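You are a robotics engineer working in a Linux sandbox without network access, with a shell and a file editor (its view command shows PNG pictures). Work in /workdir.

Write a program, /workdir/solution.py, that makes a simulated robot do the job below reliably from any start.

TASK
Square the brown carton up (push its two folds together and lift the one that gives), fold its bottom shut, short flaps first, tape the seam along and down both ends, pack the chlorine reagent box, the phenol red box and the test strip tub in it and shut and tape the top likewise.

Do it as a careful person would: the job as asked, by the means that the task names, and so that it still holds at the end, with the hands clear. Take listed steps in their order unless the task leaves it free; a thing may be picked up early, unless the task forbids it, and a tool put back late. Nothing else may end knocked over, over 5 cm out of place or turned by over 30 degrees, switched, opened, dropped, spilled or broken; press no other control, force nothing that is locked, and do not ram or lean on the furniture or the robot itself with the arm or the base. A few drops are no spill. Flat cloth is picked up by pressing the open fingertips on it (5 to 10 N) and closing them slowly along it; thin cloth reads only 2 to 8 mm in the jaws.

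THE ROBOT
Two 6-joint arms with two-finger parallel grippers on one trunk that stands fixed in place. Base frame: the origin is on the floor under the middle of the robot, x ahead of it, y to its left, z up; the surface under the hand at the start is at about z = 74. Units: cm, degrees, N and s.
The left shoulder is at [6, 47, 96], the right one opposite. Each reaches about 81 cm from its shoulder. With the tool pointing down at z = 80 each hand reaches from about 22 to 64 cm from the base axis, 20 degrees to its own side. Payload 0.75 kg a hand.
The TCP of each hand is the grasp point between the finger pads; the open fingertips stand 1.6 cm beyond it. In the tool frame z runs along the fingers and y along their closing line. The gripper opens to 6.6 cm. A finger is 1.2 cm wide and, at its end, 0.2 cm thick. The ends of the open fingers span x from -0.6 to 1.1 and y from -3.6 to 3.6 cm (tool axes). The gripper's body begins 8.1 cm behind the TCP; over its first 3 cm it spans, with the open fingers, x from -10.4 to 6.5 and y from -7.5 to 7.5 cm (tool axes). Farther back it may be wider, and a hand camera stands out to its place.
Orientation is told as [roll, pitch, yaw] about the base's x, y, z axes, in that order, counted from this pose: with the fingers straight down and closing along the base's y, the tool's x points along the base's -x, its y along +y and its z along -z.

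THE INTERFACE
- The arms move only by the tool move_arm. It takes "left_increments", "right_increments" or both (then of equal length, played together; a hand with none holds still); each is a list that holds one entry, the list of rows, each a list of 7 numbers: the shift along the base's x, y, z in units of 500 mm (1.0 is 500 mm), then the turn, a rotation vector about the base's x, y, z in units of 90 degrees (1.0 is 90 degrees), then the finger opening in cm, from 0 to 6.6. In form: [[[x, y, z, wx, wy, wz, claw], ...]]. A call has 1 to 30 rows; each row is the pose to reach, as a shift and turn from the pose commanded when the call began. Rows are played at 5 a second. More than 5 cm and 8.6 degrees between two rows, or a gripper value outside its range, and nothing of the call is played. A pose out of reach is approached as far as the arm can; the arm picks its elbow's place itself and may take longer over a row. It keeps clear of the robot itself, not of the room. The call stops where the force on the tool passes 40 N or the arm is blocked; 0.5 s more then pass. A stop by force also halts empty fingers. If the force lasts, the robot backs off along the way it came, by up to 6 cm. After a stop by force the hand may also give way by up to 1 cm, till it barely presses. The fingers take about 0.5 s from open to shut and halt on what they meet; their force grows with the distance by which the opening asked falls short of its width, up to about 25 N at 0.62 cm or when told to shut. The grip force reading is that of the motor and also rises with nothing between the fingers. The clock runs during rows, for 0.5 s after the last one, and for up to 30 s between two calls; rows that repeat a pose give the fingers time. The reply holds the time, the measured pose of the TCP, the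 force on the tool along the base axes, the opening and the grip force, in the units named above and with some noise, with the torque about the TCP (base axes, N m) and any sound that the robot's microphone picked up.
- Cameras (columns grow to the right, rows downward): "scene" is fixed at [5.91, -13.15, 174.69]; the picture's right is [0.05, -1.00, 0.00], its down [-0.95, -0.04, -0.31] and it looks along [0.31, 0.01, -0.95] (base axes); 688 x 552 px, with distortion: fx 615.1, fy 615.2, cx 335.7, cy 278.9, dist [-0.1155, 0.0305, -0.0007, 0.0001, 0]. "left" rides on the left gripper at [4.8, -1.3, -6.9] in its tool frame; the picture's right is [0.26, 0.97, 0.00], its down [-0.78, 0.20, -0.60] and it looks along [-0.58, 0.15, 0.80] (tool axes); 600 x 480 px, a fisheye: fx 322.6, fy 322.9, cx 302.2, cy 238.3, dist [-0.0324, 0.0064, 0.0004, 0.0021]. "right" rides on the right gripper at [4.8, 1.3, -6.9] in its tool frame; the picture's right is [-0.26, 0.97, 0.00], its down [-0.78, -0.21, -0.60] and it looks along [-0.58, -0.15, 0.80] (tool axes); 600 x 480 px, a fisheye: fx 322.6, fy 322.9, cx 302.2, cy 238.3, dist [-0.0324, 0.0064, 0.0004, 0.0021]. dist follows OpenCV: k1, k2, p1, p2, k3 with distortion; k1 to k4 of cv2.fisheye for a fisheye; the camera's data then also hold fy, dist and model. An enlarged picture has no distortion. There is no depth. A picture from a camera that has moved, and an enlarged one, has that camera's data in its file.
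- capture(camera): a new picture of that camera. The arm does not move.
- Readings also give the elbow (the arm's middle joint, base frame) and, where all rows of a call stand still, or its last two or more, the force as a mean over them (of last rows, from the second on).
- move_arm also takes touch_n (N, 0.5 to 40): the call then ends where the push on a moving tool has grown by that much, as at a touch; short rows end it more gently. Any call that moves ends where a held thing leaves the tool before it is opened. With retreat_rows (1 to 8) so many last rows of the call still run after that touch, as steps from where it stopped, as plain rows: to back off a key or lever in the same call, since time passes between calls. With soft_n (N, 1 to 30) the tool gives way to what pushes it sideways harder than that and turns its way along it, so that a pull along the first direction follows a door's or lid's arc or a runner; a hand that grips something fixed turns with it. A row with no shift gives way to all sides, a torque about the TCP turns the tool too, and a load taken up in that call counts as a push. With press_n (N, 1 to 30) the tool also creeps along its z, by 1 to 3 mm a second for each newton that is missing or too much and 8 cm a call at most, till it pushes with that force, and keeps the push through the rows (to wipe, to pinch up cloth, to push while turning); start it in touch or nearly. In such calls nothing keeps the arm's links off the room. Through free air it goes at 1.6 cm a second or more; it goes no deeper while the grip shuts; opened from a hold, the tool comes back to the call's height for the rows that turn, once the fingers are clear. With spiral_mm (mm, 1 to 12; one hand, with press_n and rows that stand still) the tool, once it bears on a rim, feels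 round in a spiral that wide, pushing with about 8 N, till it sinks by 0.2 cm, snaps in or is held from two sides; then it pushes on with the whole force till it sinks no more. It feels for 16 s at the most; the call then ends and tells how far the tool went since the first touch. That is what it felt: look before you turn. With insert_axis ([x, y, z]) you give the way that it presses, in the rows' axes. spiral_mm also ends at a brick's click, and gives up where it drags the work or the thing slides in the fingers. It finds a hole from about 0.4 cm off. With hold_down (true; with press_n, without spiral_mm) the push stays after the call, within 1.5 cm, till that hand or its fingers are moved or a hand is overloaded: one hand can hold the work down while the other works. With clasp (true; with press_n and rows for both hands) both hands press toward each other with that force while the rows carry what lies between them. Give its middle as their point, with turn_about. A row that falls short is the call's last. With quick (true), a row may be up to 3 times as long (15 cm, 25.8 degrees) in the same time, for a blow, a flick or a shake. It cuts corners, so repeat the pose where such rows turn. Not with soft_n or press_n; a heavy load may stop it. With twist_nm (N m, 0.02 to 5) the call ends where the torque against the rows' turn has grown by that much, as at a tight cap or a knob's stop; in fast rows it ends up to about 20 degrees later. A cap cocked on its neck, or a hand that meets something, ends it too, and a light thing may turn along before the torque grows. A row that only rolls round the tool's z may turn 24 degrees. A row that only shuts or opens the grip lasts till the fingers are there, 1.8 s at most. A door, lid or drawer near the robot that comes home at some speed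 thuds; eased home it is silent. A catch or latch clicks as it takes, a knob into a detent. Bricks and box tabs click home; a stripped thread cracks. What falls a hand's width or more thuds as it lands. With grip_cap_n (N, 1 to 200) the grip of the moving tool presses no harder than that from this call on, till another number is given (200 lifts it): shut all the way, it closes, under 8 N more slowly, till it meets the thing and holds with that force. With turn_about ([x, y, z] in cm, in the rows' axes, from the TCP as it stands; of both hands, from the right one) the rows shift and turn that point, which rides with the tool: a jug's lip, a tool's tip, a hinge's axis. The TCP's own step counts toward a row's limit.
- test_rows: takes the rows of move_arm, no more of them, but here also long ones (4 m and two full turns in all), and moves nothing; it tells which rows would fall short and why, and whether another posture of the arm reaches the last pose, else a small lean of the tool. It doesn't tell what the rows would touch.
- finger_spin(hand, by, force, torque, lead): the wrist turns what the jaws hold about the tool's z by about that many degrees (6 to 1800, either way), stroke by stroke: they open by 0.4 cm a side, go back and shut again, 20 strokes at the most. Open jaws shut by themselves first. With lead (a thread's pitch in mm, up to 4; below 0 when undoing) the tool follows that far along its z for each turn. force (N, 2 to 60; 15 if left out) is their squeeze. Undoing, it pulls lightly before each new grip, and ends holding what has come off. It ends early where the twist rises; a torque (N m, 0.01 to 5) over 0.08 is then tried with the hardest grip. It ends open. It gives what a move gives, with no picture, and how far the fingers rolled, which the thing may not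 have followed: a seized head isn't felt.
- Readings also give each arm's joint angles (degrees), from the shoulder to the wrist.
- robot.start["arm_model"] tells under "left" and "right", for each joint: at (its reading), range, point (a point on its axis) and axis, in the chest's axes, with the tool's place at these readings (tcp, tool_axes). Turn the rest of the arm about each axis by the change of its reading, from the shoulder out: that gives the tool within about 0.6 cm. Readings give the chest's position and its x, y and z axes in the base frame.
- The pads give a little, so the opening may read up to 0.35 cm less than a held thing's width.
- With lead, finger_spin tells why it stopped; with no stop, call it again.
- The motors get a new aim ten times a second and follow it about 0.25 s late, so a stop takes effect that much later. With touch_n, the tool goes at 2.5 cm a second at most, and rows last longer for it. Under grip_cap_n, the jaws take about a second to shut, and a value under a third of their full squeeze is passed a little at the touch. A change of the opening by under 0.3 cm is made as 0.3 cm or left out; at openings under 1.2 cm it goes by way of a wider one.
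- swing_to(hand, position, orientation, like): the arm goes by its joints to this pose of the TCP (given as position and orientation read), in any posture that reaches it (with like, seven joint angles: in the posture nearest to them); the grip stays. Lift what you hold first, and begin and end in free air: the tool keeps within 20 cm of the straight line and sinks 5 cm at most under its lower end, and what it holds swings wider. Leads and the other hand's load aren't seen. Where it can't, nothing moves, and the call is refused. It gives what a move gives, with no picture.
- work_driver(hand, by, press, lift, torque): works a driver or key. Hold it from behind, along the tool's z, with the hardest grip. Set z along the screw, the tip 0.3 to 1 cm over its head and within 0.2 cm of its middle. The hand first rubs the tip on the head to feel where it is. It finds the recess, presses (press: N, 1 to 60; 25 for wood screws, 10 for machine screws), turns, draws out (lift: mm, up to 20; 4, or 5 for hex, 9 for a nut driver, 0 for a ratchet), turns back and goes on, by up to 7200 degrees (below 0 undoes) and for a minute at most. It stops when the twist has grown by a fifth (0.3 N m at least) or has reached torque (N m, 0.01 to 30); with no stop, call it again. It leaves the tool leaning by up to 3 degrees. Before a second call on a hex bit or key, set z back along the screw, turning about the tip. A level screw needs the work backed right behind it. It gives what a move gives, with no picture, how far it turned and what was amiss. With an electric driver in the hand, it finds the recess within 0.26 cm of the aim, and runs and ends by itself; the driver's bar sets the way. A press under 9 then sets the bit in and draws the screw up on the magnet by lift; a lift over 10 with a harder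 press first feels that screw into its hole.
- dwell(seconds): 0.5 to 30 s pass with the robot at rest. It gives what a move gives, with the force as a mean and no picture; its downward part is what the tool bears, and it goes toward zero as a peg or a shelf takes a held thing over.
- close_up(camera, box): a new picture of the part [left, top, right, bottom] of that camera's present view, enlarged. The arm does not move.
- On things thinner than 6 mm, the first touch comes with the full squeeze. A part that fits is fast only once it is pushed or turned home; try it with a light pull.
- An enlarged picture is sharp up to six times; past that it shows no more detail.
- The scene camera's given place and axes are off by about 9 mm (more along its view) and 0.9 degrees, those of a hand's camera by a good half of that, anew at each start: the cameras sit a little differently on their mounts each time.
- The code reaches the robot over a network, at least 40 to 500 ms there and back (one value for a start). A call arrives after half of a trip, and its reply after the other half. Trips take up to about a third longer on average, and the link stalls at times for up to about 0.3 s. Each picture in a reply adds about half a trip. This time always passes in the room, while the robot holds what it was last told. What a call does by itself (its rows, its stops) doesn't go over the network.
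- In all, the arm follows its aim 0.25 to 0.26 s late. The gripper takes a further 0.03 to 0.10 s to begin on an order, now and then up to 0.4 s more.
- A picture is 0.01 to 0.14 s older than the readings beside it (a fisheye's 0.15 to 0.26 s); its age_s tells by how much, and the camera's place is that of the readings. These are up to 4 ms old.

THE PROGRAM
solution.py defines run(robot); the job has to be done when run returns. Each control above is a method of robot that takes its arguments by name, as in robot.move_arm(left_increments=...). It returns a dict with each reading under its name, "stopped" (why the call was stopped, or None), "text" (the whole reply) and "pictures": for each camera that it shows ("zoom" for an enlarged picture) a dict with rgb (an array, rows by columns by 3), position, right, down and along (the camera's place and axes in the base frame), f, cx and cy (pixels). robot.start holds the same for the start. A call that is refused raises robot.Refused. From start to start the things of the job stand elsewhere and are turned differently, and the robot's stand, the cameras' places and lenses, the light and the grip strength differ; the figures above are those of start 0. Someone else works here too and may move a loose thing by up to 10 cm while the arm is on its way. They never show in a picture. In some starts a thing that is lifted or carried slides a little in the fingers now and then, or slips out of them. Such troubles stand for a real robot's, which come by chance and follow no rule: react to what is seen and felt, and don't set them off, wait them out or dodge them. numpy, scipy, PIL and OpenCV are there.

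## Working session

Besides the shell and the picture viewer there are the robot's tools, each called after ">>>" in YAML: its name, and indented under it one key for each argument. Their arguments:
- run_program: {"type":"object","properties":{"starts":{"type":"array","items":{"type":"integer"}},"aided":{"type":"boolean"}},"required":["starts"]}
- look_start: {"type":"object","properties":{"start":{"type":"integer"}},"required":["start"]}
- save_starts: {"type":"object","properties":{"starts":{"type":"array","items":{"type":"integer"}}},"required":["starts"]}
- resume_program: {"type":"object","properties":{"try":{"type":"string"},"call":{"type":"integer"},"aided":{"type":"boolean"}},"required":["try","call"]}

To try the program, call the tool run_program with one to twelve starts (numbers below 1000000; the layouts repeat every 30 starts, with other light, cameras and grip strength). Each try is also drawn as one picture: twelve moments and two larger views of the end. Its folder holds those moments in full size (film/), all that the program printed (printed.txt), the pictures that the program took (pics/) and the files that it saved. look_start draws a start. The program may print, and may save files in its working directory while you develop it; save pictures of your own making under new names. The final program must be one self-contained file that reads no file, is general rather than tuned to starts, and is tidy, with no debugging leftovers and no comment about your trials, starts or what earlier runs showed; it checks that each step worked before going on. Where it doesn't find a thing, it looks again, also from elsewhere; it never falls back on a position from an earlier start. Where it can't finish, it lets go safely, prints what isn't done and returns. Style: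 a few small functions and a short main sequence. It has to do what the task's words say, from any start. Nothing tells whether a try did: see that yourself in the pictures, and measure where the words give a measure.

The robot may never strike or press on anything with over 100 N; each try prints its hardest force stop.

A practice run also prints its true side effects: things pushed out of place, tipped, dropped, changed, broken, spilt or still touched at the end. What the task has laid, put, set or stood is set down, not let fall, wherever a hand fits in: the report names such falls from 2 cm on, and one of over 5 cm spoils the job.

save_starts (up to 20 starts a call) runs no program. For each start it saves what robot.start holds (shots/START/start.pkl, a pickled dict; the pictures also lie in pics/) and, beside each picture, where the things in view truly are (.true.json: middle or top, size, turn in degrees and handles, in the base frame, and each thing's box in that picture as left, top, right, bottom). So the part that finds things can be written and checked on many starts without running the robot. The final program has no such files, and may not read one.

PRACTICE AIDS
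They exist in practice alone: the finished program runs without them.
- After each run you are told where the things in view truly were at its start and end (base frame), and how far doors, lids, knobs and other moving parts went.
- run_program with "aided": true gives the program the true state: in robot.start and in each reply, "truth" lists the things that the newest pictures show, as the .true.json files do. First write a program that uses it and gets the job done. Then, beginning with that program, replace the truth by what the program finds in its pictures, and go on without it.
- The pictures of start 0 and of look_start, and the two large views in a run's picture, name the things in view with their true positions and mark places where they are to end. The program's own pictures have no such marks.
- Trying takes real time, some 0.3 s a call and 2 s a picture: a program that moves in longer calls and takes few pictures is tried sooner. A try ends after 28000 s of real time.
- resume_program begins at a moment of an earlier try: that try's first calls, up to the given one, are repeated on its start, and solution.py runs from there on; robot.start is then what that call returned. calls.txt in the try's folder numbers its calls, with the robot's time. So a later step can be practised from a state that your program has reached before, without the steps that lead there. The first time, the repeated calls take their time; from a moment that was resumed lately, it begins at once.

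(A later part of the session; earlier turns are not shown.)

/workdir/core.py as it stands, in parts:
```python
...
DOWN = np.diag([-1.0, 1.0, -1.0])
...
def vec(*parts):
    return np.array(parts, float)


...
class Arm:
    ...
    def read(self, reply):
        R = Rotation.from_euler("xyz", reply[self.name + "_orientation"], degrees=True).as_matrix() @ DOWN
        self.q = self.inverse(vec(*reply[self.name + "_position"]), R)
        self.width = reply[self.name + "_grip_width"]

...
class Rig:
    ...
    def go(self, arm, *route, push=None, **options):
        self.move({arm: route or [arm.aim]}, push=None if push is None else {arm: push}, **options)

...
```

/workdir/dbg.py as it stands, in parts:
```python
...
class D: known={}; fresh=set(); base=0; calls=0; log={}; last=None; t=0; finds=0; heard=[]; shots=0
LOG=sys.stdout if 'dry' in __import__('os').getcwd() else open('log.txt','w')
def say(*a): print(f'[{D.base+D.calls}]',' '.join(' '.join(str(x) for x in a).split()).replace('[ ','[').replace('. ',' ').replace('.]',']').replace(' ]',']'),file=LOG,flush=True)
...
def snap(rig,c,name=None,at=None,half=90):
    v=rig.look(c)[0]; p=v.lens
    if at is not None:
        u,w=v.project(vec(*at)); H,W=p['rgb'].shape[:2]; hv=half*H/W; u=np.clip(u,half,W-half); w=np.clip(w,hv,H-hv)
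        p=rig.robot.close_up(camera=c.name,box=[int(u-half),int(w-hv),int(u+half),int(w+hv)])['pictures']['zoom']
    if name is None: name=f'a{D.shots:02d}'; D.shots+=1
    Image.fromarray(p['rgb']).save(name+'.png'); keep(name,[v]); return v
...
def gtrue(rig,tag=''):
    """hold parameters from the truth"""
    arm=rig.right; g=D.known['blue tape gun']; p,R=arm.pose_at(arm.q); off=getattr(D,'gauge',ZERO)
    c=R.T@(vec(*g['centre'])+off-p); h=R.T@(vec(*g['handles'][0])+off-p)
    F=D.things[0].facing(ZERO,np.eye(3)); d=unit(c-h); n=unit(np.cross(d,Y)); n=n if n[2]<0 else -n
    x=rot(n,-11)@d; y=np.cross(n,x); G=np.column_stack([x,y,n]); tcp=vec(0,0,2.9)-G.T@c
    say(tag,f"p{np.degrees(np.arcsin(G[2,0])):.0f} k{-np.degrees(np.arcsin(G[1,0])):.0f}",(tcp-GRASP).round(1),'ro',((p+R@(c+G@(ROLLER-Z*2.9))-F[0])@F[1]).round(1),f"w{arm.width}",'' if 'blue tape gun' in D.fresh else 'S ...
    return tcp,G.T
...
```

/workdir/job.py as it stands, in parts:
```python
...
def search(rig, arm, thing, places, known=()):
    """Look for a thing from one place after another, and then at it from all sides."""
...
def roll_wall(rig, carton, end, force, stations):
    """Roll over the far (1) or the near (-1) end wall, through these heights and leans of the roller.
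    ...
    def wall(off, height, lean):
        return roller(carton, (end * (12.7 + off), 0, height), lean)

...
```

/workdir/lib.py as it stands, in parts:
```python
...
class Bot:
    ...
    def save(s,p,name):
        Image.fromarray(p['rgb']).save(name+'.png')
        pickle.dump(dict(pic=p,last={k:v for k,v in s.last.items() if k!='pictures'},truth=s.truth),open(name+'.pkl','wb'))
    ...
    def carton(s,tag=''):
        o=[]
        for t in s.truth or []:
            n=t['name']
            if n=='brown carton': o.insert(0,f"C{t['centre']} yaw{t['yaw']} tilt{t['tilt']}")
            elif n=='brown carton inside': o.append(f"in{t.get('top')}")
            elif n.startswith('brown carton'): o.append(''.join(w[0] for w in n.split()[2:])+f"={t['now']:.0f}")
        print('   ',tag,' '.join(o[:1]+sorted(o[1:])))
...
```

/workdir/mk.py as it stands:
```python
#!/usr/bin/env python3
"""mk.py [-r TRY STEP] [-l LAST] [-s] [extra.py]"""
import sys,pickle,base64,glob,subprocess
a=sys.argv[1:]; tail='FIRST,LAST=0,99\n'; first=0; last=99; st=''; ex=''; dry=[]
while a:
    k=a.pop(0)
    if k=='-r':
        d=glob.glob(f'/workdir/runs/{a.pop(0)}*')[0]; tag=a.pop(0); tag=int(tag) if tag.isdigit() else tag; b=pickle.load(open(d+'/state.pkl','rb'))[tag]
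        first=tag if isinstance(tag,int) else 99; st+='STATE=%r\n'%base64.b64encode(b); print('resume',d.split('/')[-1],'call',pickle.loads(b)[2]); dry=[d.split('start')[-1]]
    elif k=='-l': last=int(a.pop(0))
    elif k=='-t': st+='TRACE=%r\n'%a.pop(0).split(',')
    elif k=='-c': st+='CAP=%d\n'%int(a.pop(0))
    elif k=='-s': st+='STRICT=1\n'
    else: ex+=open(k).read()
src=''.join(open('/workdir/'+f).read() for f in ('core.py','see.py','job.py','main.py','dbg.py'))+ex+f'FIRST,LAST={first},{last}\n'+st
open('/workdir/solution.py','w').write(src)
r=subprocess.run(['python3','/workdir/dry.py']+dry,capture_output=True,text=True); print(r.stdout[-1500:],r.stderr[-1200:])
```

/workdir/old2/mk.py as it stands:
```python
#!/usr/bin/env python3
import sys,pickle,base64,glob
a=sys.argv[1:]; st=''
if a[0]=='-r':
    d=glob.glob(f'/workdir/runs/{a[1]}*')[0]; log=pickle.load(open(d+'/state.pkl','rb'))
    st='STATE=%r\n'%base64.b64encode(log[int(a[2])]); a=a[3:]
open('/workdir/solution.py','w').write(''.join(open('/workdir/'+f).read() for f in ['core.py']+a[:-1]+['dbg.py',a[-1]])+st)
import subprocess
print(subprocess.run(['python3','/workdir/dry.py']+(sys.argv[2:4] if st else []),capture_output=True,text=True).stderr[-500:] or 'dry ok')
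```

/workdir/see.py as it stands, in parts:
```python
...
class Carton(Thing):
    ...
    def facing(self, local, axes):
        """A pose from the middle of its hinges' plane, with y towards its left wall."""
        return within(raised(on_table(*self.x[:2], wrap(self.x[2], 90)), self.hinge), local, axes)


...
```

```bash
cd /workdir; grep -E 'seam\(|wall\(|TROU|STOP|find|rip|snap' runs/123_start25/log.txt | cut -c1-200; ./ms 123 'a*' 3
```

```text
[665] find carton lr [36.8 -7.1 79.2 91.5 88 88 44.2 47.4] err [-0.1 0.4 0.9] s0.92 moved 0.1 W=88 bb=90 bt=44 fb=90 ft=41 lb=90 lt=88 rb=90 rt=87
[667] find tape g r [56.3 -56.3 26.2] err [-0.1 0 0.2] s0.85 moved 0.9
[673] find tape g rrr [56.4 -56.3 26.2] err [-0 0 0.2] s0.96 moved 0.0
[675] find tape g r [56.2 -56.3 26.3] err [-0.2 0 0.3] s0.91 moved 0.1
[710] go(right, wall(off, *stati| [14.1 -0.1 -5.5] e[0.2 -0.1 -0] T-0.17 F15 C[-0.1 0.3 -0.5] p39 k1 [-0 -0.1 -0.3] ro [14.4 -1.4 -5.5] w2.19
[711] move({right: [wall(-depth,| [8.8 0.5 -5.8] e[-1.4 0.5 -0.3] T-0.95 F20 C[-0.2 0.3 -0.8] p38 k11 [-0.3 -0.1 -0.3] ro [12.5 -0.8 -6.5] w2.5 ['rip']
[712] move({right: [wall(-depth,| [8.7 0.5 -3] e[-1.5 0.5 -0.5] T-0.66 F19 C[-0.2 0.3 -0.8] p38 k11 [-0.2 -0.1 -0.3] ro [12.6 -0.8 -3.4] w2.5
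[713] move({right: [wall(-depth,| [8.7 0.5 -0.6] e[-1.6 0.5 -0.6] T-0.65 F20 C[-0.2 0.3 -0.8] p38 k12 [-0.3 -0.1 -0.3] ro [12.7 -0.8 -0.8] w2.5
[714] move({right: [wall(0.3, *s| [12.9 -0.1 -0] e[-0.1 -0.1 -0] T0.04 F15 C[-0.2 0.3 -0.8] p48 k1 [-0.6 -0.1 -0.6] ro [13.3 1.3 -0.7] w2.19
[715] go(right, wall(off, *stati| [13.8 -0 -5.6] e[-0.1 -0 -0.1] T-0.09 F15 C[-0.2 0.3 -0.8] p48 k0 [-0.6 -0.1 -0.6] ro [14 1.3 -6.3] w2.19
[716] move({right: [wall(-depth,| [8.7 0.4 -5.9] e[-1.3 0.4 -0.4] T-1.12 F22 C[-0.2 0.3 -0.8] p45 k11 [-0.7 -0.2 -0.5] ro [12.7 1.1 -7] w2.53
[717] move({right: [wall(-depth,| [8.5 0.4 -3.2] e[-1.5 0.4 -0.7] T-0.96 F21 C[-0.2 0.3 -0.8] p45 k11 [-0.7 -0.2 -0.5] ro [12.6 1.2 -4.1] w2.53 ['rip, snap, rip']
[718] move({right: [wall(-depth,| [8.4 0.4 -0.8] e[-1.6 0.4 -0.8] T-1.05 F18 C[-0.2 0.3 -0.8] p44 k11 [-0.7 -0.2 -0.5] ro [12.5 1 -1.4] w2.54 ['rip, rip']
[719] move({right: [wall(0.3, *s| [12.9 -0.1 -0.1] e[-0.1 -0.1 -0.1] T0.03 F14 C[-0.2 0.3 -0.8] p45 k2 [-0.9 -0.2 -0.7] ro [13.9 0.1 -1.1] w2.21
[720] go(right, seam(12.8, 2.6, | [9.3 0 3.3] e[0.1 0 -0.4] T0.33 F15 C[-0.2 0.3 -0.8] p44 k2 [-0.9 -0.2 -0.7] ro [10.3 0.2 2.4] w2.19
[724] go(right, seam(1, top), sp| [1.7 -0.3 2.5] e[0.7 -0.3 0] T0.03 F11 C[-0.2 0.3 -0.8] p44 k1 [-0.9 -0.2 -0.6] ro [2.3 -0.2 1.7] w2.18 ['rip', 'rip, rip']
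[726] go(right, seam(-10, top), | [-9.2 -0.1 2.5] e[0.8 -0.1 -0] T0.06 F10 C[-0.2 0.3 -0.8] p44 k1 [-0.9 -0.2 -0.6] ro [-8.6 -0.2 1.7] w2.18 ['rip, rip, rip']
[731] go(right, seam(-11.6, top)| [-10.8 -0.1 2.5] e[0.8 -0.1 -0] T0.02 F10 C[-0.2 0.3 -0.8] p43 k1 [-0.9 -0.2 -0.6] ro [-10.1 -0.3 1.7] w2.18 ['rip']
[732] go(right, seam(-11.6, top | [-11.6 -0.1 3] e[-0 -0.1 -0.1] T0.1 F11 C[-0.2 0.3 -0.8] p44 k1 [-1 -0.2 -0.6] ro [-10.9 -0 2.1] w2.18
[733] go(right, seam(-12, top + | [-13.8 -0 2.2] e[-0.2 -0 -0.3] T0.54 F9 C[-0.2 0.3 -0.8] p44 k-0 [-1 -0.2 -0.5] ro [-13 0 1.8] w2.18
[734] go(right, wall(off, *stati| [-14.1 0.5 -0.2] e[-0.2 0.5 0.8] T0.11 F3 C[-0.2 0.3 -0.8] p42 k-1 [-0.9 -0.3 -0.4] ro [-13.3 0.1 -0.6] w2.18 ['rip']
[735] go(right, wall(off, *stati| [-14.7 -0.1 -1.1] e[0 -0.1 -0.2] T0.18 F9 C[-0.2 0.3 -0.8] p42 k-0 [-1 -0.3 -0.4] ro [-13.7 -0.4 -1.5] w2.18
[736] move({right: [wall(-depth,| [-12.5 0.3 -0.9] e[-0.5 0.3 0.1] T0.83 F14 C[-0.2 0.3 -0.8] p39 k-7 [-1.1 -0.3 -0.5] ro [-13.2 -1.3 -3] w2.29
[737] move({right: [wall(-depth,| [-12.3 0.3 -3.8] e[-0.3 0.3 0.3] T1.04 F9 C[-0.2 0.3 -0.8] p38 k-8 [-1 -0.2 -0.5] ro [-13.3 -1.5 -6.1] w2.3
[738] move({right: [wall(0.3, *s| [-13 -0 -4.3] e[0 -0 -0.2] T0.14 F8 C[-0.2 0.3 -0.8] p38 k-7 [-1.1 -0.2 -0.5] ro [-13.9 -1.9 -6.5] w2.3
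[739] (rig, *rig.arms, height=98| [-13.2 0.2 12.5] e[-0.2 0.2 -0.4] T0.28 F10 C[-0.5 0.8 -0.3] p38 k-8 [-1.2 -0.3 -0.6] ro [-14.1 -1.7 10.2] w2.3 ['snap']
[748] TROUBLE forced ['tape', 'lay_strip', 'tape_near_end']
[758] find carton lr [36.4 -6.7 78.7 91.5 88 88 93.4 90.6] err [-0.1 -0 -0.2] s0.88 moved 0.6 W=89 bb=90 bt=90 fb=90 ft=90 lb=90 lt=90 rb=90 rt=90
[760] find tape g r [56.6 -56 25.7] err [-0.2 0.2 -1.3] s0.94 moved 0.5
[766] find tape g rrr [56.7 -56.1 26.9] err [-0.1 0.1 -0.1] s0.96 moved 0.1
[768] find tape g r [56.5 -56.1 27.1] err [-0.3 0.1 0.1] s0.91 moved 0.1
[809] go(right, wall(off, *stati| [13.9 0.3 -5.1] e[0 0.3 0.4] T-0.13 F15 C[-0 0 0.2] p41 k0 [-0.1 -0.2 -0.8] ro [14.1 -0.7 -5.3] w2.19
[810] move({right: [wall(-depth,| [9.1 0.7 -5.3] e[-1.1 0.7 0.2] T-1.0 F21 C[-0 0 0.2] p40 k11 [-0.3 -0.2 -0.7] ro [12.9 -0.5 -6] w2.46 ['rip']
[811] move({right: [wall(-depth,| [8.9 0.6 -2.6] e[-1.3 0.6 -0.1] T-0.88 F19 C[-0 0 0.2] p40 k11 [-0.4 -0.2 -0.8] ro [12.7 -0.6 -3.1] w2.46
[812] move({right: [wall(-depth,| [8.9 0.5 -0.4] e[-1.3 0.5 -0.4] T-0.85 F19 C[-0 0 0.2] p40 k11 [-0.4 -0.2 -0.8] ro [12.9 -0.8 -0.7] w2.46
[813] move({right: [wall(0.3, *s| [13 0.1 0.3] e[-0 0.1 0.3] T0.01 F15 C[-0 0 0.2] p47 k1 [-0.6 -0.2 -1] ro [13.6 0.8 -0.3] w2.19
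[814] go(right, wall(off, *stati| [14 0.1 -5.1] e[0.1 0.1 0.4] T-0.11 F16 C[-0 0 0.2] p47 k1 [-0.6 -0.2 -1] ro [14.5 0.8 -5.8] w2.19
[815] move({right: [wall(-depth,| [9 0.5 -5.4] e[-1 0.5 0.1] T-1.12 F21 C[-0.1 0 0.3] p45 k11 [-0.7 -0.3 -1] ro [12.9 0.9 -6.6] w2.5 ['rip']
[816] move({right: [wall(-depth,| [8.7 0.4 -2.7] e[-1.3 0.4 -0.2] T-0.89 F21 C[-0.1 0 0.3] p44 k11 [-0.7 -0.3 -0.9] ro [12.8 0.7 -3.6] w2.53 ['rip, snap, rip']
[817] move({right: [wall(-depth,| [8.6 0.4 -0.3] e[-1.4 0.4 -0.3] T-0.95 F21 C[-0.1 0 0.3] p44 k11 [-0.8 -0.3 -1] ro [12.6 0.6 -1] w2.53 ['rip, rip']
[818] move({right: [wall(0.3, *s| [13.1 -0 0.3] e[0.1 -0 0.3] T0.06 F15 C[-0.1 0 0.3] p45 k2 [-0.9 -0.3 -1.1] ro [14.3 -0 -0.7] w2.19
[819] go(right, seam(12.8, 2.6, | [9.3 0 3.6] e[0.1 0 -0.1] T0.37 F15 C[-0.1 0 0.3] p44 k2 [-0.9 -0.3 -1.1] ro [10.3 -0.2 2.8] w2.19
[823] go(right, seam(1, top), sp| [1.7 -0.5 2.6] e[0.7 -0.5 0] T0.11 F10 C[-0.1 0 0.3] p44 k1 [-0.9 -0.3 -1.1] ro [2.5 -0.8 1.7] w2.18 ['rip']
[825] go(right, seam(-10, top), | [-9.4 -0.4 2.5] e[0.6 -0.4 0] T0.12 F11 C[-0.1 0 0.3] p44 k1 [-1 -0.3 -1] ro [-8.5 -0.6 1.7] w2.18 ['snap, rip, rip']
[830] go(right, seam(-11.6, top)| [-10.9 -0.5 2.5] e[0.7 -0.5 0] T0.09 F11 C[-0.1 0 0.3] p44 k1 [-1 -0.4 -1] ro [-10.1 -0.7 1.7] w2.18 ['rip']
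[831] go(right, seam(-11.6, top | [-11.6 -0.1 3.1] e[0 -0.1 -0.1] T0.02 F9 C[-0.1 0 0.3] p43 k1 [-1 -0.3 -1] ro [-10.8 -0.7 2.1] w2.18
[832] go(right, seam(-12, top + | [-13.7 -0.1 2.6] e[-0.1 -0.1 0.1] T0.53 F10 C[-0.1 0 0.3] p44 k-1 [-1.1 -0.4 -0.9] ro [-12.8 -0.3 2.1] w2.18
[833] (rig, *rig.arms, height=98| [-13.7 -0 12.6] e[-0.1 -0 0] T0.28 F10 C[-0.4 0.6 0.8] p43 k-1 [-1.2 -0.3 -0.9] ro [-12.7 -0.5 12] w2.18 ['snap']
[842] TROUBLE the tape does not stick to the seam ['tape', 'lay_strip', 'tape_seam']
[852] find carton lr [36.1 -6.1 79.2 91.4 88 88 93.2 90.7] err [-0 -0 -0.3] s0.91 moved 0.7 W=89 bb=90 bt=90 fb=90 ft=90 lb=90 lt=90 rb=90 rt=90
[854] find tape g r [56.9 -56 27.9] err [-0 0.1 -0.1] s0.91 moved 0.3
[860] find tape g rrr [56.8 -56.1 28] err [-0.1 0 0] s0.94 moved 0.1
[862] find tape g r [56.7 -56 28.1] err [-0.2 0.1 0.1] s0.91 moved 0.1
[895] go(right, wall(off, *stati| [14 0.1 -5.5] e[0.1 0.1 -0] T-0.19 F15 C[0 0 0.3] p39 k0 [-0.1 -0.3 -0.6] ro [14.3 -1.5 -5.6] w2.19
[896] move({right: [wall(-depth,| [8.8 0.7 -5.9] e[-1.4 0.7 -0.4] T-1.0 F18 C[0 0 0.3] p38 k11 [-0.3 -0.3 -0.6] ro [13 -0.9 -6.5] w2.5 ['rip']
[897] move({right: [wall(-depth,| [8.8 0.4 -3] e[-1.5 0.4 -0.5] T-0.68 F19 C[0 0 0.3] p38 k12 [-0.3 -0.3 -0.6] ro [12.9 -1.1 -3.4] w2.5
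[898] move({right: [wall(-depth,| [8.7 0.4 -0.6] e[-1.5 0.4 -0.6] T-0.68 F19 C[0 0 0.3] p38 k11 [-0.3 -0.3 -0.6] ro [12.7 -1.2 -0.8] w2.5
[899] move({right: [wall(0.3, *s| [12.9 -0 -0] e[-0.1 -0 -0] T0.05 F15 C[0 0 0.3] p48 k1 [-0.5 -0.3 -1] ro [13.7 1.2 -0.6] w2.19
[900] go(right, wall(off, *stati| [13.9 0.1 -5.5] e[-0 0.1 0] T-0.03 F15 C[0 0 0.3] p48 k1 [-0.5 -0.3 -1] ro [14.4 1.2 -6.1] w2.19
[901] move({right: [wall(-depth,| [8.9 0.4 -5.7] e[-1.1 0.4 -0.2] T-1.17 F22 C[0 0 0.3] p46 k11 [-0.7 -0.4 -0.9] ro [12.8 1.1 -6.9] w2.51
[902] move({right: [wall(-depth,| [8.6 0.3 -3.1] e[-1.4 0.3 -0.6] T-1.04 F21 C[-0.1 0.1 0.5] p45 k11 [-0.7 -0.4 -0.8] ro [12.8 1.1 -3.9] w2.53 ['rip, snap, rip']
[903] move({right: [wall(-depth,| [8.5 0.3 -0.8] e[-1.4 0.3 -0.8] T-1.07 F17 C[-0.1 0.1 0.8] p45 k11 [-0.7 -0.4 -0.9] ro [12.7 0.9 -1.5] w2.53 ['rip']
[904] move({right: [wall(0.3, *s| [12.9 -0.2 -0.1] e[-0.1 -0.2 -0.1] T0.03 F15 C[-0.1 0.1 0.8] p47 k2 [-0.9 -0.3 -1.1] ro [13.9 0.3 -1] w2.19 ['rip']
[905] go(right, seam(12.8, 2.6, | [9.2 0 3.4] e[0 0 -0.3] T0.35 F15 C[-0.1 0.1 0.8] p46 k2 [-1 -0.3 -1.1] ro [10.3 0.3 2.4] w2.18
[909] go(right, seam(1, top), sp| [1.7 -0.4 2.6] e[0.7 -0.4 0] T0.12 F10 C[-0.1 0.1 0.8] p44 k0 [-1 -0.4 -1] ro [2.4 -0.9 1.7] w2.18 ['rip']
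[911] go(right, seam(-10, top), | [-9.2 -0.3 2.5] e[0.8 -0.3 -0] T0.09 F10 C[-0.1 0.1 0.8] p43 k0 [-1 -0.4 -0.9] ro [-8.5 -0.9 1.7] w2.18 ['snap']
[916] go(right, seam(-11.6, top)| [-11 -0.3 2.5] e[0.6 -0.3 -0] T0.08 F10 C[-0.1 0.1 0.8] p42 k0 [-1 -0.4 -0.9] ro [-10.2 -1.1 1.7] w2.18
[917] go(right, seam(-11.6, top | [-11.6 -0.2 3] e[-0 -0.2 -0.2] T0.2 F10 C[-0.1 0.1 0.8] p42 k0 [-1 -0.4 -0.9] ro [-11 -1 2.1] w2.18
[918] go(right, seam(-12, top + | [-13.9 -0.1 2.3] e[-0.3 -0.1 -0.3] T0.53 F9 C[-0.1 0.1 0.8] p42 k-1 [-1.2 -0.3 -0.7] ro [-12.9 -0.8 1.7] w2.18
[928] TROUBLE the tape does not stick to the seam ['tape', 'lay_strip', 'tape_seam']
[938] find carton lr [35.6 -5.4 79.7 91.5 88 88 92.6 91] err [-0.1 0.1 -0.8] s0.98 moved 0.9 W=89 bb=90 bt=90 fb=90 ft=90 lb=90 lt=90 rb=90 rt=90
[940] find tape g r [57 -55.8 28.4] err [-0 0 0.4] s0.90 moved 0.3
[946] find tape g rrr [56.9 -55.8 28.4] err [-0.1 0 0.4] s0.96 moved 0.0
[948] find tape g r [56.9 -55.8 28.7] err [-0.1 0 0.7] s0.90 moved 0.1Traceback (most recent call last):
  File "/workdir/./ms", line 8, in <module>
    w=int(a[5]) if len(a)>5 else 1280//cols; h=w*ims[0].size[1]//ims[0].size[0]
                                                 ~~~^^^
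IndexError: list index out of range
```

View /workdir/v/m.jpg

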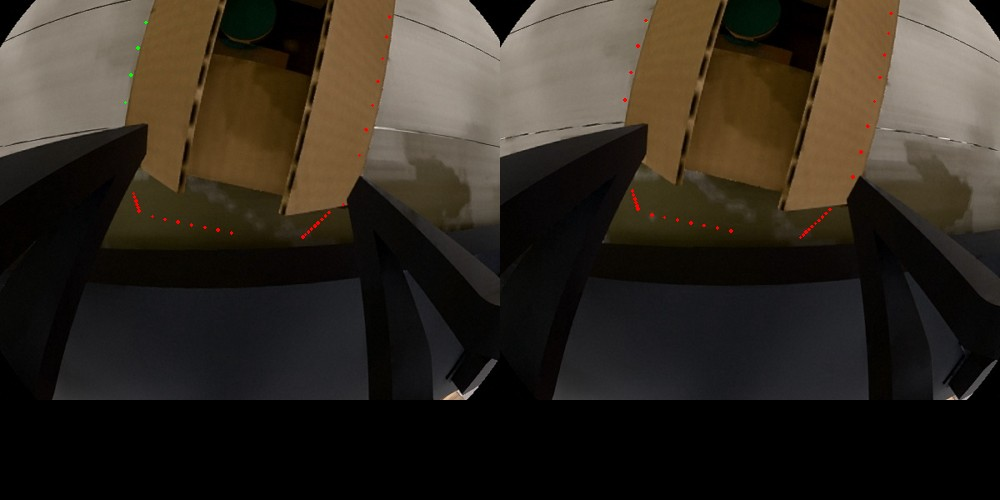

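```bash
cd /workdir; cat > an54.py <<'E'
import re,glob,sys
R=[]
for f in sorted(glob.glob('runs/1[0-9][0-9]_*/log.txt')):
    if int(f[5:8])<int(sys.argv[1]) or f[5:8]=='122': continue
    L=open(f).read().split('\n'); side='?'
    for i,l in enumerate(L):
        if l.startswith('[') and '== 7' in l: side='B'
        if '== 14' in l: side='T'
        if re.search(r'go\(right, wall\((1,|off)',l) and re.search(r'\| \[[0-9]',l) and 'wall(-depth' in L[i+1]:
            m=L[i+2]; g=re.search(r'e\[(\S+) .*T(\S+) F(\d+) C\[(\S+) (\S+) (\S+)\] p(\d+) k(\S+) .* ro \[(\S+) (\S+) (\S+)\] w(\S+)(.*)',m)
            T0=float(re.search(r' T(\S+) F',l)[1])
            if g and float(g[1])>-2.5: R.append((float(g[10])-float(g[5]),f"{f[5:-8].replace('start',''):7}{side} dT{T0-float(g[2]):5.2f} yaw{float(g[6]):4.1f} p{g[7]} k{g[8]:>2} w{g[12]:4} {'r' if 'rip' in L[i+1] else ' '}|{g[13].replace('rip','r').replace('snap','S').replace(chr(39),'').replace(', ','').strip():6}"))
R.sort(); o=[f'y{y:4.1f} {s}' for y,s in R]; n=(len(o)+1)//2
for a,b in zip(o[:n],o[n:]+['']): print(a,'  ',b)
E
python3 an54.py 109
```

```text
y-1.6 114_11 B dT 0.59 yaw-0.9 p39 k 6 w2.32  |[r]       y-0.8 114_7  B dT 0.79 yaw 0.8 p39 k 7 w2.42  |[r]   
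y-1.6 120_25 T dT 0.47 yaw-0.3 p39 k 8 w2.38  |          y-0.7 114_13 B dT 0.70 yaw 0.7 p40 k 6 w2.37  |[rr]  
y-1.6 114_13 T dT 1.00 yaw 0.1 p39 k 6 w2.37  |          y-0.7 114_28 T dT 0.86 yaw-0.4 p41 k 6 w2.35 r|[rSr] 
y-1.6 114_28 T dT 0.83 yaw-0.2 p39 k 6 w2.35  |          y-0.6 113_7  B dT 0.76 yaw 0.2 p39 k 8 w2.42  |[r]   
y-1.3 114_3  T dT 0.62 yaw-0.2 p39 k 6 w2.33 r|[Srr]     y-0.6 113_2  T dT 0.49 yaw-0.1 p38 k 9 w2.46 r|      
y-1.1 114_19 T dT 0.35 yaw-0.1 p38 k 9 w2.46 r|          y-0.6 123_25 T dT 0.75 yaw 0.2 p40 k11 w2.46 r|      
y-1.1 114_25 T dT 0.58 yaw 0.4 p40 k 8 w2.38  |          y-0.5 114_28 B dT 0.53 yaw 0.6 p39 k 7 w2.35  |[rr]  
y-1.1 123_25 T dT 0.49 yaw 0.3 p38 k12 w2.5  r|          y-0.4 110_0  B dT 0.50 yaw 0.9 p40 k 9 w2.45  |      
y-1.1 123_25 T dT 0.49 yaw-0.8 p38 k11 w2.5  r|          y-0.4 119_7  B dT 0.64 yaw 0.7 p40 k 8 w2.42  |[r]   
y-1.0 113_3  B dT 0.78 yaw 0.1 p40 k 6 w2.35  |[rr]      y-0.2 114_16 B dT 0.71 yaw 5.1 p44 k 9 w2.42  |      
y-1.0 114_13 T dT 0.76 yaw 0.1 p40 k 8 w2.42 r|          y 0.1 120_25 T dT 0.65 yaw-0.3 p44 k 9 w2.38 r|[rSrr]
y-1.0 114_16 B dT 0.67 yaw 0.8 p39 k 8 w2.38  |          y 0.5 114_16 B dT 0.84 yaw 6.4 p47 k 8 w2.38  |[r]   
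y-1.0 114_16 B dT 0.70 yaw 2.3 p40 k 8 w2.4   |          y 0.7 123_25 T dT 0.78 yaw 0.3 p44 k11 w2.53 r|[rSr] 
y-0.9 114_3  B dT 0.58 yaw 0.0 p40 k 6 w2.31  |[rr]      y 0.8 110_0  B dT 0.60 yaw 0.3 p45 k 8 w2.45  |[r]   
y-0.9 114_7  T dT 0.61 yaw-0.4 p38 k 8 w2.38 r|[rSr]     y 0.9 123_25 T dT 0.87 yaw-0.8 p45 k11 w2.53  |[rSr] 
y-0.9 113_2  B dT 0.64 yaw 0.5 p38 k 9 w2.46  |          y 1.0 123_25 T dT 1.01 yaw 0.5 p45 k11 w2.53  |[rSr] 
y-0.9 114_19 B dT 0.36 yaw 0.3 p39 k 8 w2.44  |[rr]      y 1.1 114_25 T dT 0.63 yaw 0.4 p46 k 9 w2.4  r|[rSrr]
y-0.8 114_25 B dT 0.29 yaw 0.2 p40 k 9 w2.4   |[r]       y 1.7 113_2  B dT 0.61 yaw-0.2 p45 k10 w2.52  |[r]   
```

```bash
cd /workdir; cat > x13.py <<'E'
_ro=roller
def roller(carton,place,lean,*a): return _ro(carton,vec(*place)+Y*getattr(D,'dy',0),lean,*a)
def tape_far_end(rig,carton):
    if LOG is sys.stdout: raise SystemExit
    for D.dy,f in ((1.6,7.5),(-2.2,9.5),(0,6),(1.5,7.5),(0,4.5),(-1,4.5)):
        h=roll_wall(rig,carton,1,f,[(-5.5,-2),(-2.5,2)]); say('PASS',D.dy,f,h)
    raise SystemExit
E
python3 mk.py -r 114_start25 14 -c 300 x1.py x13.py
```

```text
resume 114_start25 call 661
25 dry ['[661] == 14 tape the top t=0']
 
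```

>>> resume_program:
  try: "114_start25"
  call: 661
  aided: true

```text
start 25: the program ran to its end; ended at 1375 s after 83 calls; force stops 0; side effects: none; picture: runs/124_start25/film.png
truly, at the start (base frame, cm): brown carton middle [44.2, -10.9, 74.2], turned -81.0 degrees; chlorine reagent box middle [30.1, 6.3, 75.7], turned 69.0 degrees; brown carton inside top [39.8, -11.6, 81.8], turned -81.0 degrees; phenol red box middle [43.1, 17.0, 75.5], turned 9.0 degrees; test strip tub middle [53.7, 19.9, 76.2], turned 125.0 degrees; brown carton back bottom flap middle [37.8, -27.1, 75.1], turned to 0.0 degrees (shut 90.0, open 0.0); brown carton front bottom flap middle [35.5, -12.3, 74.2], turned to 0.0 degrees (shut 90.0, open 0.0); brown carton back wall middle [46.6, -25.7, 75.1], turned to 178.0 degrees (shut 90.0, open 0.0); brown carton left bottom flap middle [35.3, -8.8, 74.8], turned to 0.0 degrees (shut 90.0, open 0.0); brown carton left wall middle [43.7, -7.4, 74.8], turned to 2.0 degrees (shut 90.0, open 0.0); brown carton back top flap middle [55.4, -24.3, 75.1], turned to 0.0 degrees (shut 90.0, open 0.0); brown carton front top flap middle [53.0, -9.5, 74.2], turned to 0.0 degrees (shut 90.0, open 0.0); brown carton left top flap middle [52.1, -6.1, 74.8], turned to 0.0 degrees (shut 90.0, open 0.0)
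truly, at the end (base frame, cm): chlorine reagent box middle [44.7, -7.5, 76.4], turned -106.0 degrees; brown carton inside top [36.6, -6.9, 74.8], turned -12.0 degrees; phenol red box middle [34.1, -4.6, 76.1], turned -101.0 degrees; test strip tub middle [38.9, -5.2, 76.8], turned -154.0 degrees; blue tape gun middle [56.9, -55.9, 76.9], turned 27.0 degrees; brown carton left top flap middle [29.4, -5.4, 84.1], turned to 87.9 degrees (shut 90.0, open 0.0); brown carton back top flap middle [35.8, -11.5, 86.6], turned to 53.2 degrees (shut 90.0, open 0.0); brown carton front top flap middle [37.5, -2.4, 86.6], turned to 53.2 degrees (shut 90.0, open 0.0); brown carton left wall middle [25.7, -4.6, 79.2], turned to 89.3 degrees (shut 90.0, open 0.0); brown carton right top flap middle [43.8, -8.5, 84.1], turned to 87.7 degrees (shut 90.0, open 0.0); brown carton back wall middle [35.1, -14.5, 79.2], turned to 90.7 degrees (shut 90.0, open 0.0); brown carton back bottom flap middle [35.9, -10.7, 74.2], turned to 90.0 degrees (shut 90.0, open 0.0); brown carton front bottom flap middle [37.3, -3.1, 74.2], turned to 90.0 degrees (shut 90.0, open 0.0); brown carton right wall middle [47.6, -9.2, 79.2], turned to 89.3 degrees (shut 90.0, open 0.0); brown carton right bottom flap middle [43.8, -8.5, 74.5], turned to 89.7 degrees (shut 90.0, open 0.0)
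truly, parts that move: brown carton back bottom flap turns from 90 (shut) to 0 (open) degrees: 0 at the start, 0 to 90 on the way, 90 at the end; brown carton front bottom flap turns from 90 (shut) to 0 (open) degrees: 0 at the start, 0 to 90 on the way, 90 at the end; brown carton back wall turns from 90 (shut) to 0 (open) degrees: 178 at the start, 90.7 to 178 on the way, 90.7 at the end; brown carton left bottom flap turns from 90 (shut) to 0 (open) degrees: 0 at the start, 0 to 0 on the way, 0 at the end; brown carton left wall turns from 90 (shut) to 0 (open) degrees: 2 at the start, 2 to 89.3 on the way, 89.3 at the end; brown carton back top flap turns from 90 (shut) to 0 (open) degrees: 0 at the start, 0 to 90.4 on the way, 53.2 at the end; brown carton front top flap turns from 90 (shut) to 0 (open) degrees: 0 at the start, 0 to 90.3 on the way, 53.2 at the end; brown carton left top flap turns from 90 (shut) to 0 (open) degrees: 0 at the start, 0 to 90.3 on the way, 87.9 at the end
```

```bash
cd /workdir; grep -E -B2 'PASS' runs/124_start25/log.txt | grep -v -E 'wall\(0.3|^--' | sed -E 's/move\(\{right: \[wall\(-depth,//' | cut -c1-200
```

```text
[714] | [10 1.7 -3] e[-0.7 0.1 -0.5] T-0.69 F20 C[-0.1 0.3 -0.5] p38 k8 [-0.2 -0 -0.2] ro [12.6 0.4 -3.4] w2.37 ['rip, snap, rip']
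[715] PASS 1.6 7.5 [['rip'], ['rip', 'snap', 'rip']]
[718] | [9.1 -2 -3.2] e[-1.2 0.2 -0.7] T-0.96 F19 C[-0.2 0.3 -0.8] p44 k10 [-0.6 -0.1 -0.3] ro [12.5 -1.3 -3.9] w2.45
[719] PASS -2.2 9.5 [['snap', 'rip'], []]
[722] | [10.4 0.1 -3] e[-0.8 0.1 -0.5] T-0.4 F19 C[-0.2 0.3 -0.8] p46 k6 [-0.9 -0.1 -0.5] ro [12.4 1 -4.1] w2.27 ['rip']
[723] PASS 0 6 [[], ['rip']]
[726] | [9.9 1.6 -3.2] e[-0.9 0.1 -0.7] T-0.62 F21 C[-0.2 0.3 -0.8] p47 k7 [-1.1 -0.1 -0.6] ro [12.6 2.9 -4.5] w2.34
[727] PASS 1.5 7.5 [['snap'], []]
[730] | [11.3 -0.1 -3] e[-0.2 -0.1 -0.5] T-0.39 F19 C[-0.2 0.3 -0.8] p48 k3 [-1.4 -0.1 -0.6] ro [12.6 1.3 -4.5] w2.21
[731] PASS 0 4.5 [[], []]
[734] | [11.3 -1.1 -3] e[-0.2 -0.1 -0.5] T-0.4 F20 C[-0.2 0.3 -0.8] p48 k3 [-1.4 -0.1 -0.7] ro [12.6 0.3 -4.5] w2.21
[735] PASS -1 4.5 [[], []]
```

```bash
cd /workdir; cat > x13.py <<'E'
_ro=roller
def roller(carton,place,lean,*a): return _ro(carton,vec(*place)+Y*getattr(D,'dy',0),lean,*a)
def shots(rig,carton):
    rig.go(rig.right,roller(carton,(12.8,0,2.6),9),roller(carton,(11.6,0,3.7),11),roller(carton,(9.2,0,3.7),11),speed=0.6,hold=2)
    snap(rig,rig.right); p=rig.robot.capture(camera='scene')['pictures']['scene']
    t=carton.facing((9,0,6),DOWN)[0]-p['position']; z=t@p['along']; u,v=p['cx']+p['f']*(t@p['right'])/z,p['cy']+p['f']*(t@p['down'])/z
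    p=rig.robot.close_up(camera='scene',box=[int(u-100),int(v-80),int(u+100),int(v+80)])['pictures']['zoom']; Image.fromarray(p['rgb']).save(f'a{D.shots:02d}.png'); D.shots+=1
    snap(rig,rig.left); gtrue(rig,'SHOT')
def tape_far_end(rig,carton):
    if LOG is sys.stdout: raise SystemExit
    rig.go(rig.right,roller(carton,(14.5,0,2.6),9)); shots(rig,carton); rig.go(rig.right,roller(carton,(14.5,0,3.6),9))
    D.dy=1.4; h=roll_wall(rig,carton,1,8,[(-5.5,-2),(-2.5,2),(0,5)]); say('PASS',h); D.dy=0
    shots(rig,carton)
    raise SystemExit
E
python3 mk.py -r 114_start25 14 -c 300 x1.py x13.py
```

```text
resume 114_start25 call 661
25 dry ['[661] == 14 tape the top t=0']
 
```

>>> resume_program:
  try: "114_start25"
  call: 661
  aided: true

```text
start 25: the program ran to its end; ended at 1347 s after 73 calls; force stops 0; side effects: none; picture: runs/125_start25/film.png
truly, at the start (base frame, cm): brown carton middle [44.2, -10.9, 74.2], turned -81.0 degrees; chlorine reagent box middle [30.1, 6.3, 75.7], turned 69.0 degrees; brown carton inside top [39.8, -11.6, 81.8], turned -81.0 degrees; phenol red box middle [43.1, 17.0, 75.5], turned 9.0 degrees; test strip tub middle [53.7, 19.9, 76.2], turned 125.0 degrees; brown carton back bottom flap middle [37.8, -27.1, 75.1], turned to 0.0 degrees (shut 90.0, open 0.0); brown carton front bottom flap middle [35.5, -12.3, 74.2], turned to 0.0 degrees (shut 90.0, open 0.0); brown carton back wall middle [46.6, -25.7, 75.1], turned to 178.0 degrees (shut 90.0, open 0.0); brown carton left bottom flap middle [35.3, -8.8, 74.8], turned to 0.0 degrees (shut 90.0, open 0.0); brown carton left wall middle [43.7, -7.4, 74.8], turned to 2.0 degrees (shut 90.0, open 0.0); brown carton back top flap middle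 [55.4, -24.3, 75.1], turned to 0.0 degrees (shut 90.0, open 0.0); brown carton front top flap middle [53.0, -9.5, 74.2], turned to 0.0 degrees (shut 90.0, open 0.0); brown carton left top flap middle [52.1, -6.1, 74.8], turned to 0.0 degrees (shut 90.0, open 0.0)
truly, at the end (base frame, cm): brown carton middle [38.2, 0.6, 79.2], turned -12.0 degrees; chlorine reagent box middle [44.7, -7.5, 76.4], turned -106.0 degrees; brown carton inside top [36.6, -6.9, 74.8], turned -12.0 degrees; phenol red box middle [34.1, -4.6, 76.1], turned -101.0 degrees; test strip tub middle [39.0, -5.1, 76.8], turned -154.0 degrees; blue tape gun middle [56.0, -56.5, 76.9], turned 27.0 degrees; brown carton left top flap middle [29.5, -5.3, 84.1], turned to 87.9 degrees (shut 90.0, open 0.0); brown carton back top flap middle [35.8, -11.4, 86.6], turned to 53.2 degrees (shut 90.0, open 0.0); brown carton front top flap middle [37.5, -2.4, 86.6], turned to 53.2 degrees (shut 90.0, open 0.0); brown carton left wall middle [25.7, -4.6, 79.2], turned to 89.3 degrees (shut 90.0, open 0.0); brown carton right top flap middle [43.9, -8.5, 84.1], turned to 87.6 degrees (shut 90.0, open 0.0); brown carton back wall middle [35.1, -14.4, 79.2], turned to 90.7 degrees (shut 90.0, open 0.0); brown carton back bottom flap middle [35.9, -10.7, 74.2], turned to 90.0 degrees (shut 90.0, open 0.0); brown carton front bottom flap middle [37.4, -3.1, 74.2], turned to 90.0 degrees (shut 90.0, open 0.0); brown carton right wall middle [47.6, -9.2, 79.2], turned to 89.3 degrees (shut 90.0, open 0.0); brown carton right bottom flap middle [43.9, -8.5, 74.5], turned to 89.7 degrees (shut 90.0, open 0.0)
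truly, parts that move: brown carton back bottom flap turns from 90 (shut) to 0 (open) degrees: 0 at the start, 0 to 90 on the way, 90 at the end; brown carton front bottom flap turns from 90 (shut) to 0 (open) degrees: 0 at the start, 0 to 90 on the way, 90 at the end; brown carton back wall turns from 90 (shut) to 0 (open) degrees: 178 at the start, 90.7 to 178 on the way, 90.7 at the end; brown carton left bottom flap turns from 90 (shut) to 0 (open) degrees: 0 at the start, 0 to 0 on the way, 0 at the end; brown carton left wall turns from 90 (shut) to 0 (open) degrees: 2 at the start, 2 to 89.3 on the way, 89.3 at the end; brown carton back top flap turns from 90 (shut) to 0 (open) degrees: 0 at the start, 0 to 90.4 on the way, 53.2 at the end; brown carton front top flap turns from 90 (shut) to 0 (open) degrees: 0 at the start, 0 to 90.2 on the way, 53.2 at the end; brown carton left top flap turns from 90 (shut) to 0 (open) degrees: 0 at the start, 0 to 91 on the way, 87.9 at the end
```

```bash
cd /workdir; grep -E 'PASS|SHOT' runs/125_start25/log.txt | cut -c1-200; ./ms 125 'a*' 3
```

```text
[714] SHOT p38 k0 [-0 -0.2 -0.2] ro [9.6 -1.5 3.4] w2.19
[720] PASS [['rip'], ['rip', 'snap', 'rip'], ['rip']]
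[725] SHOT p47 k0 [-0.4 -0.2 -0.4] ro [9.6 1 2.8] w2.19
6
```

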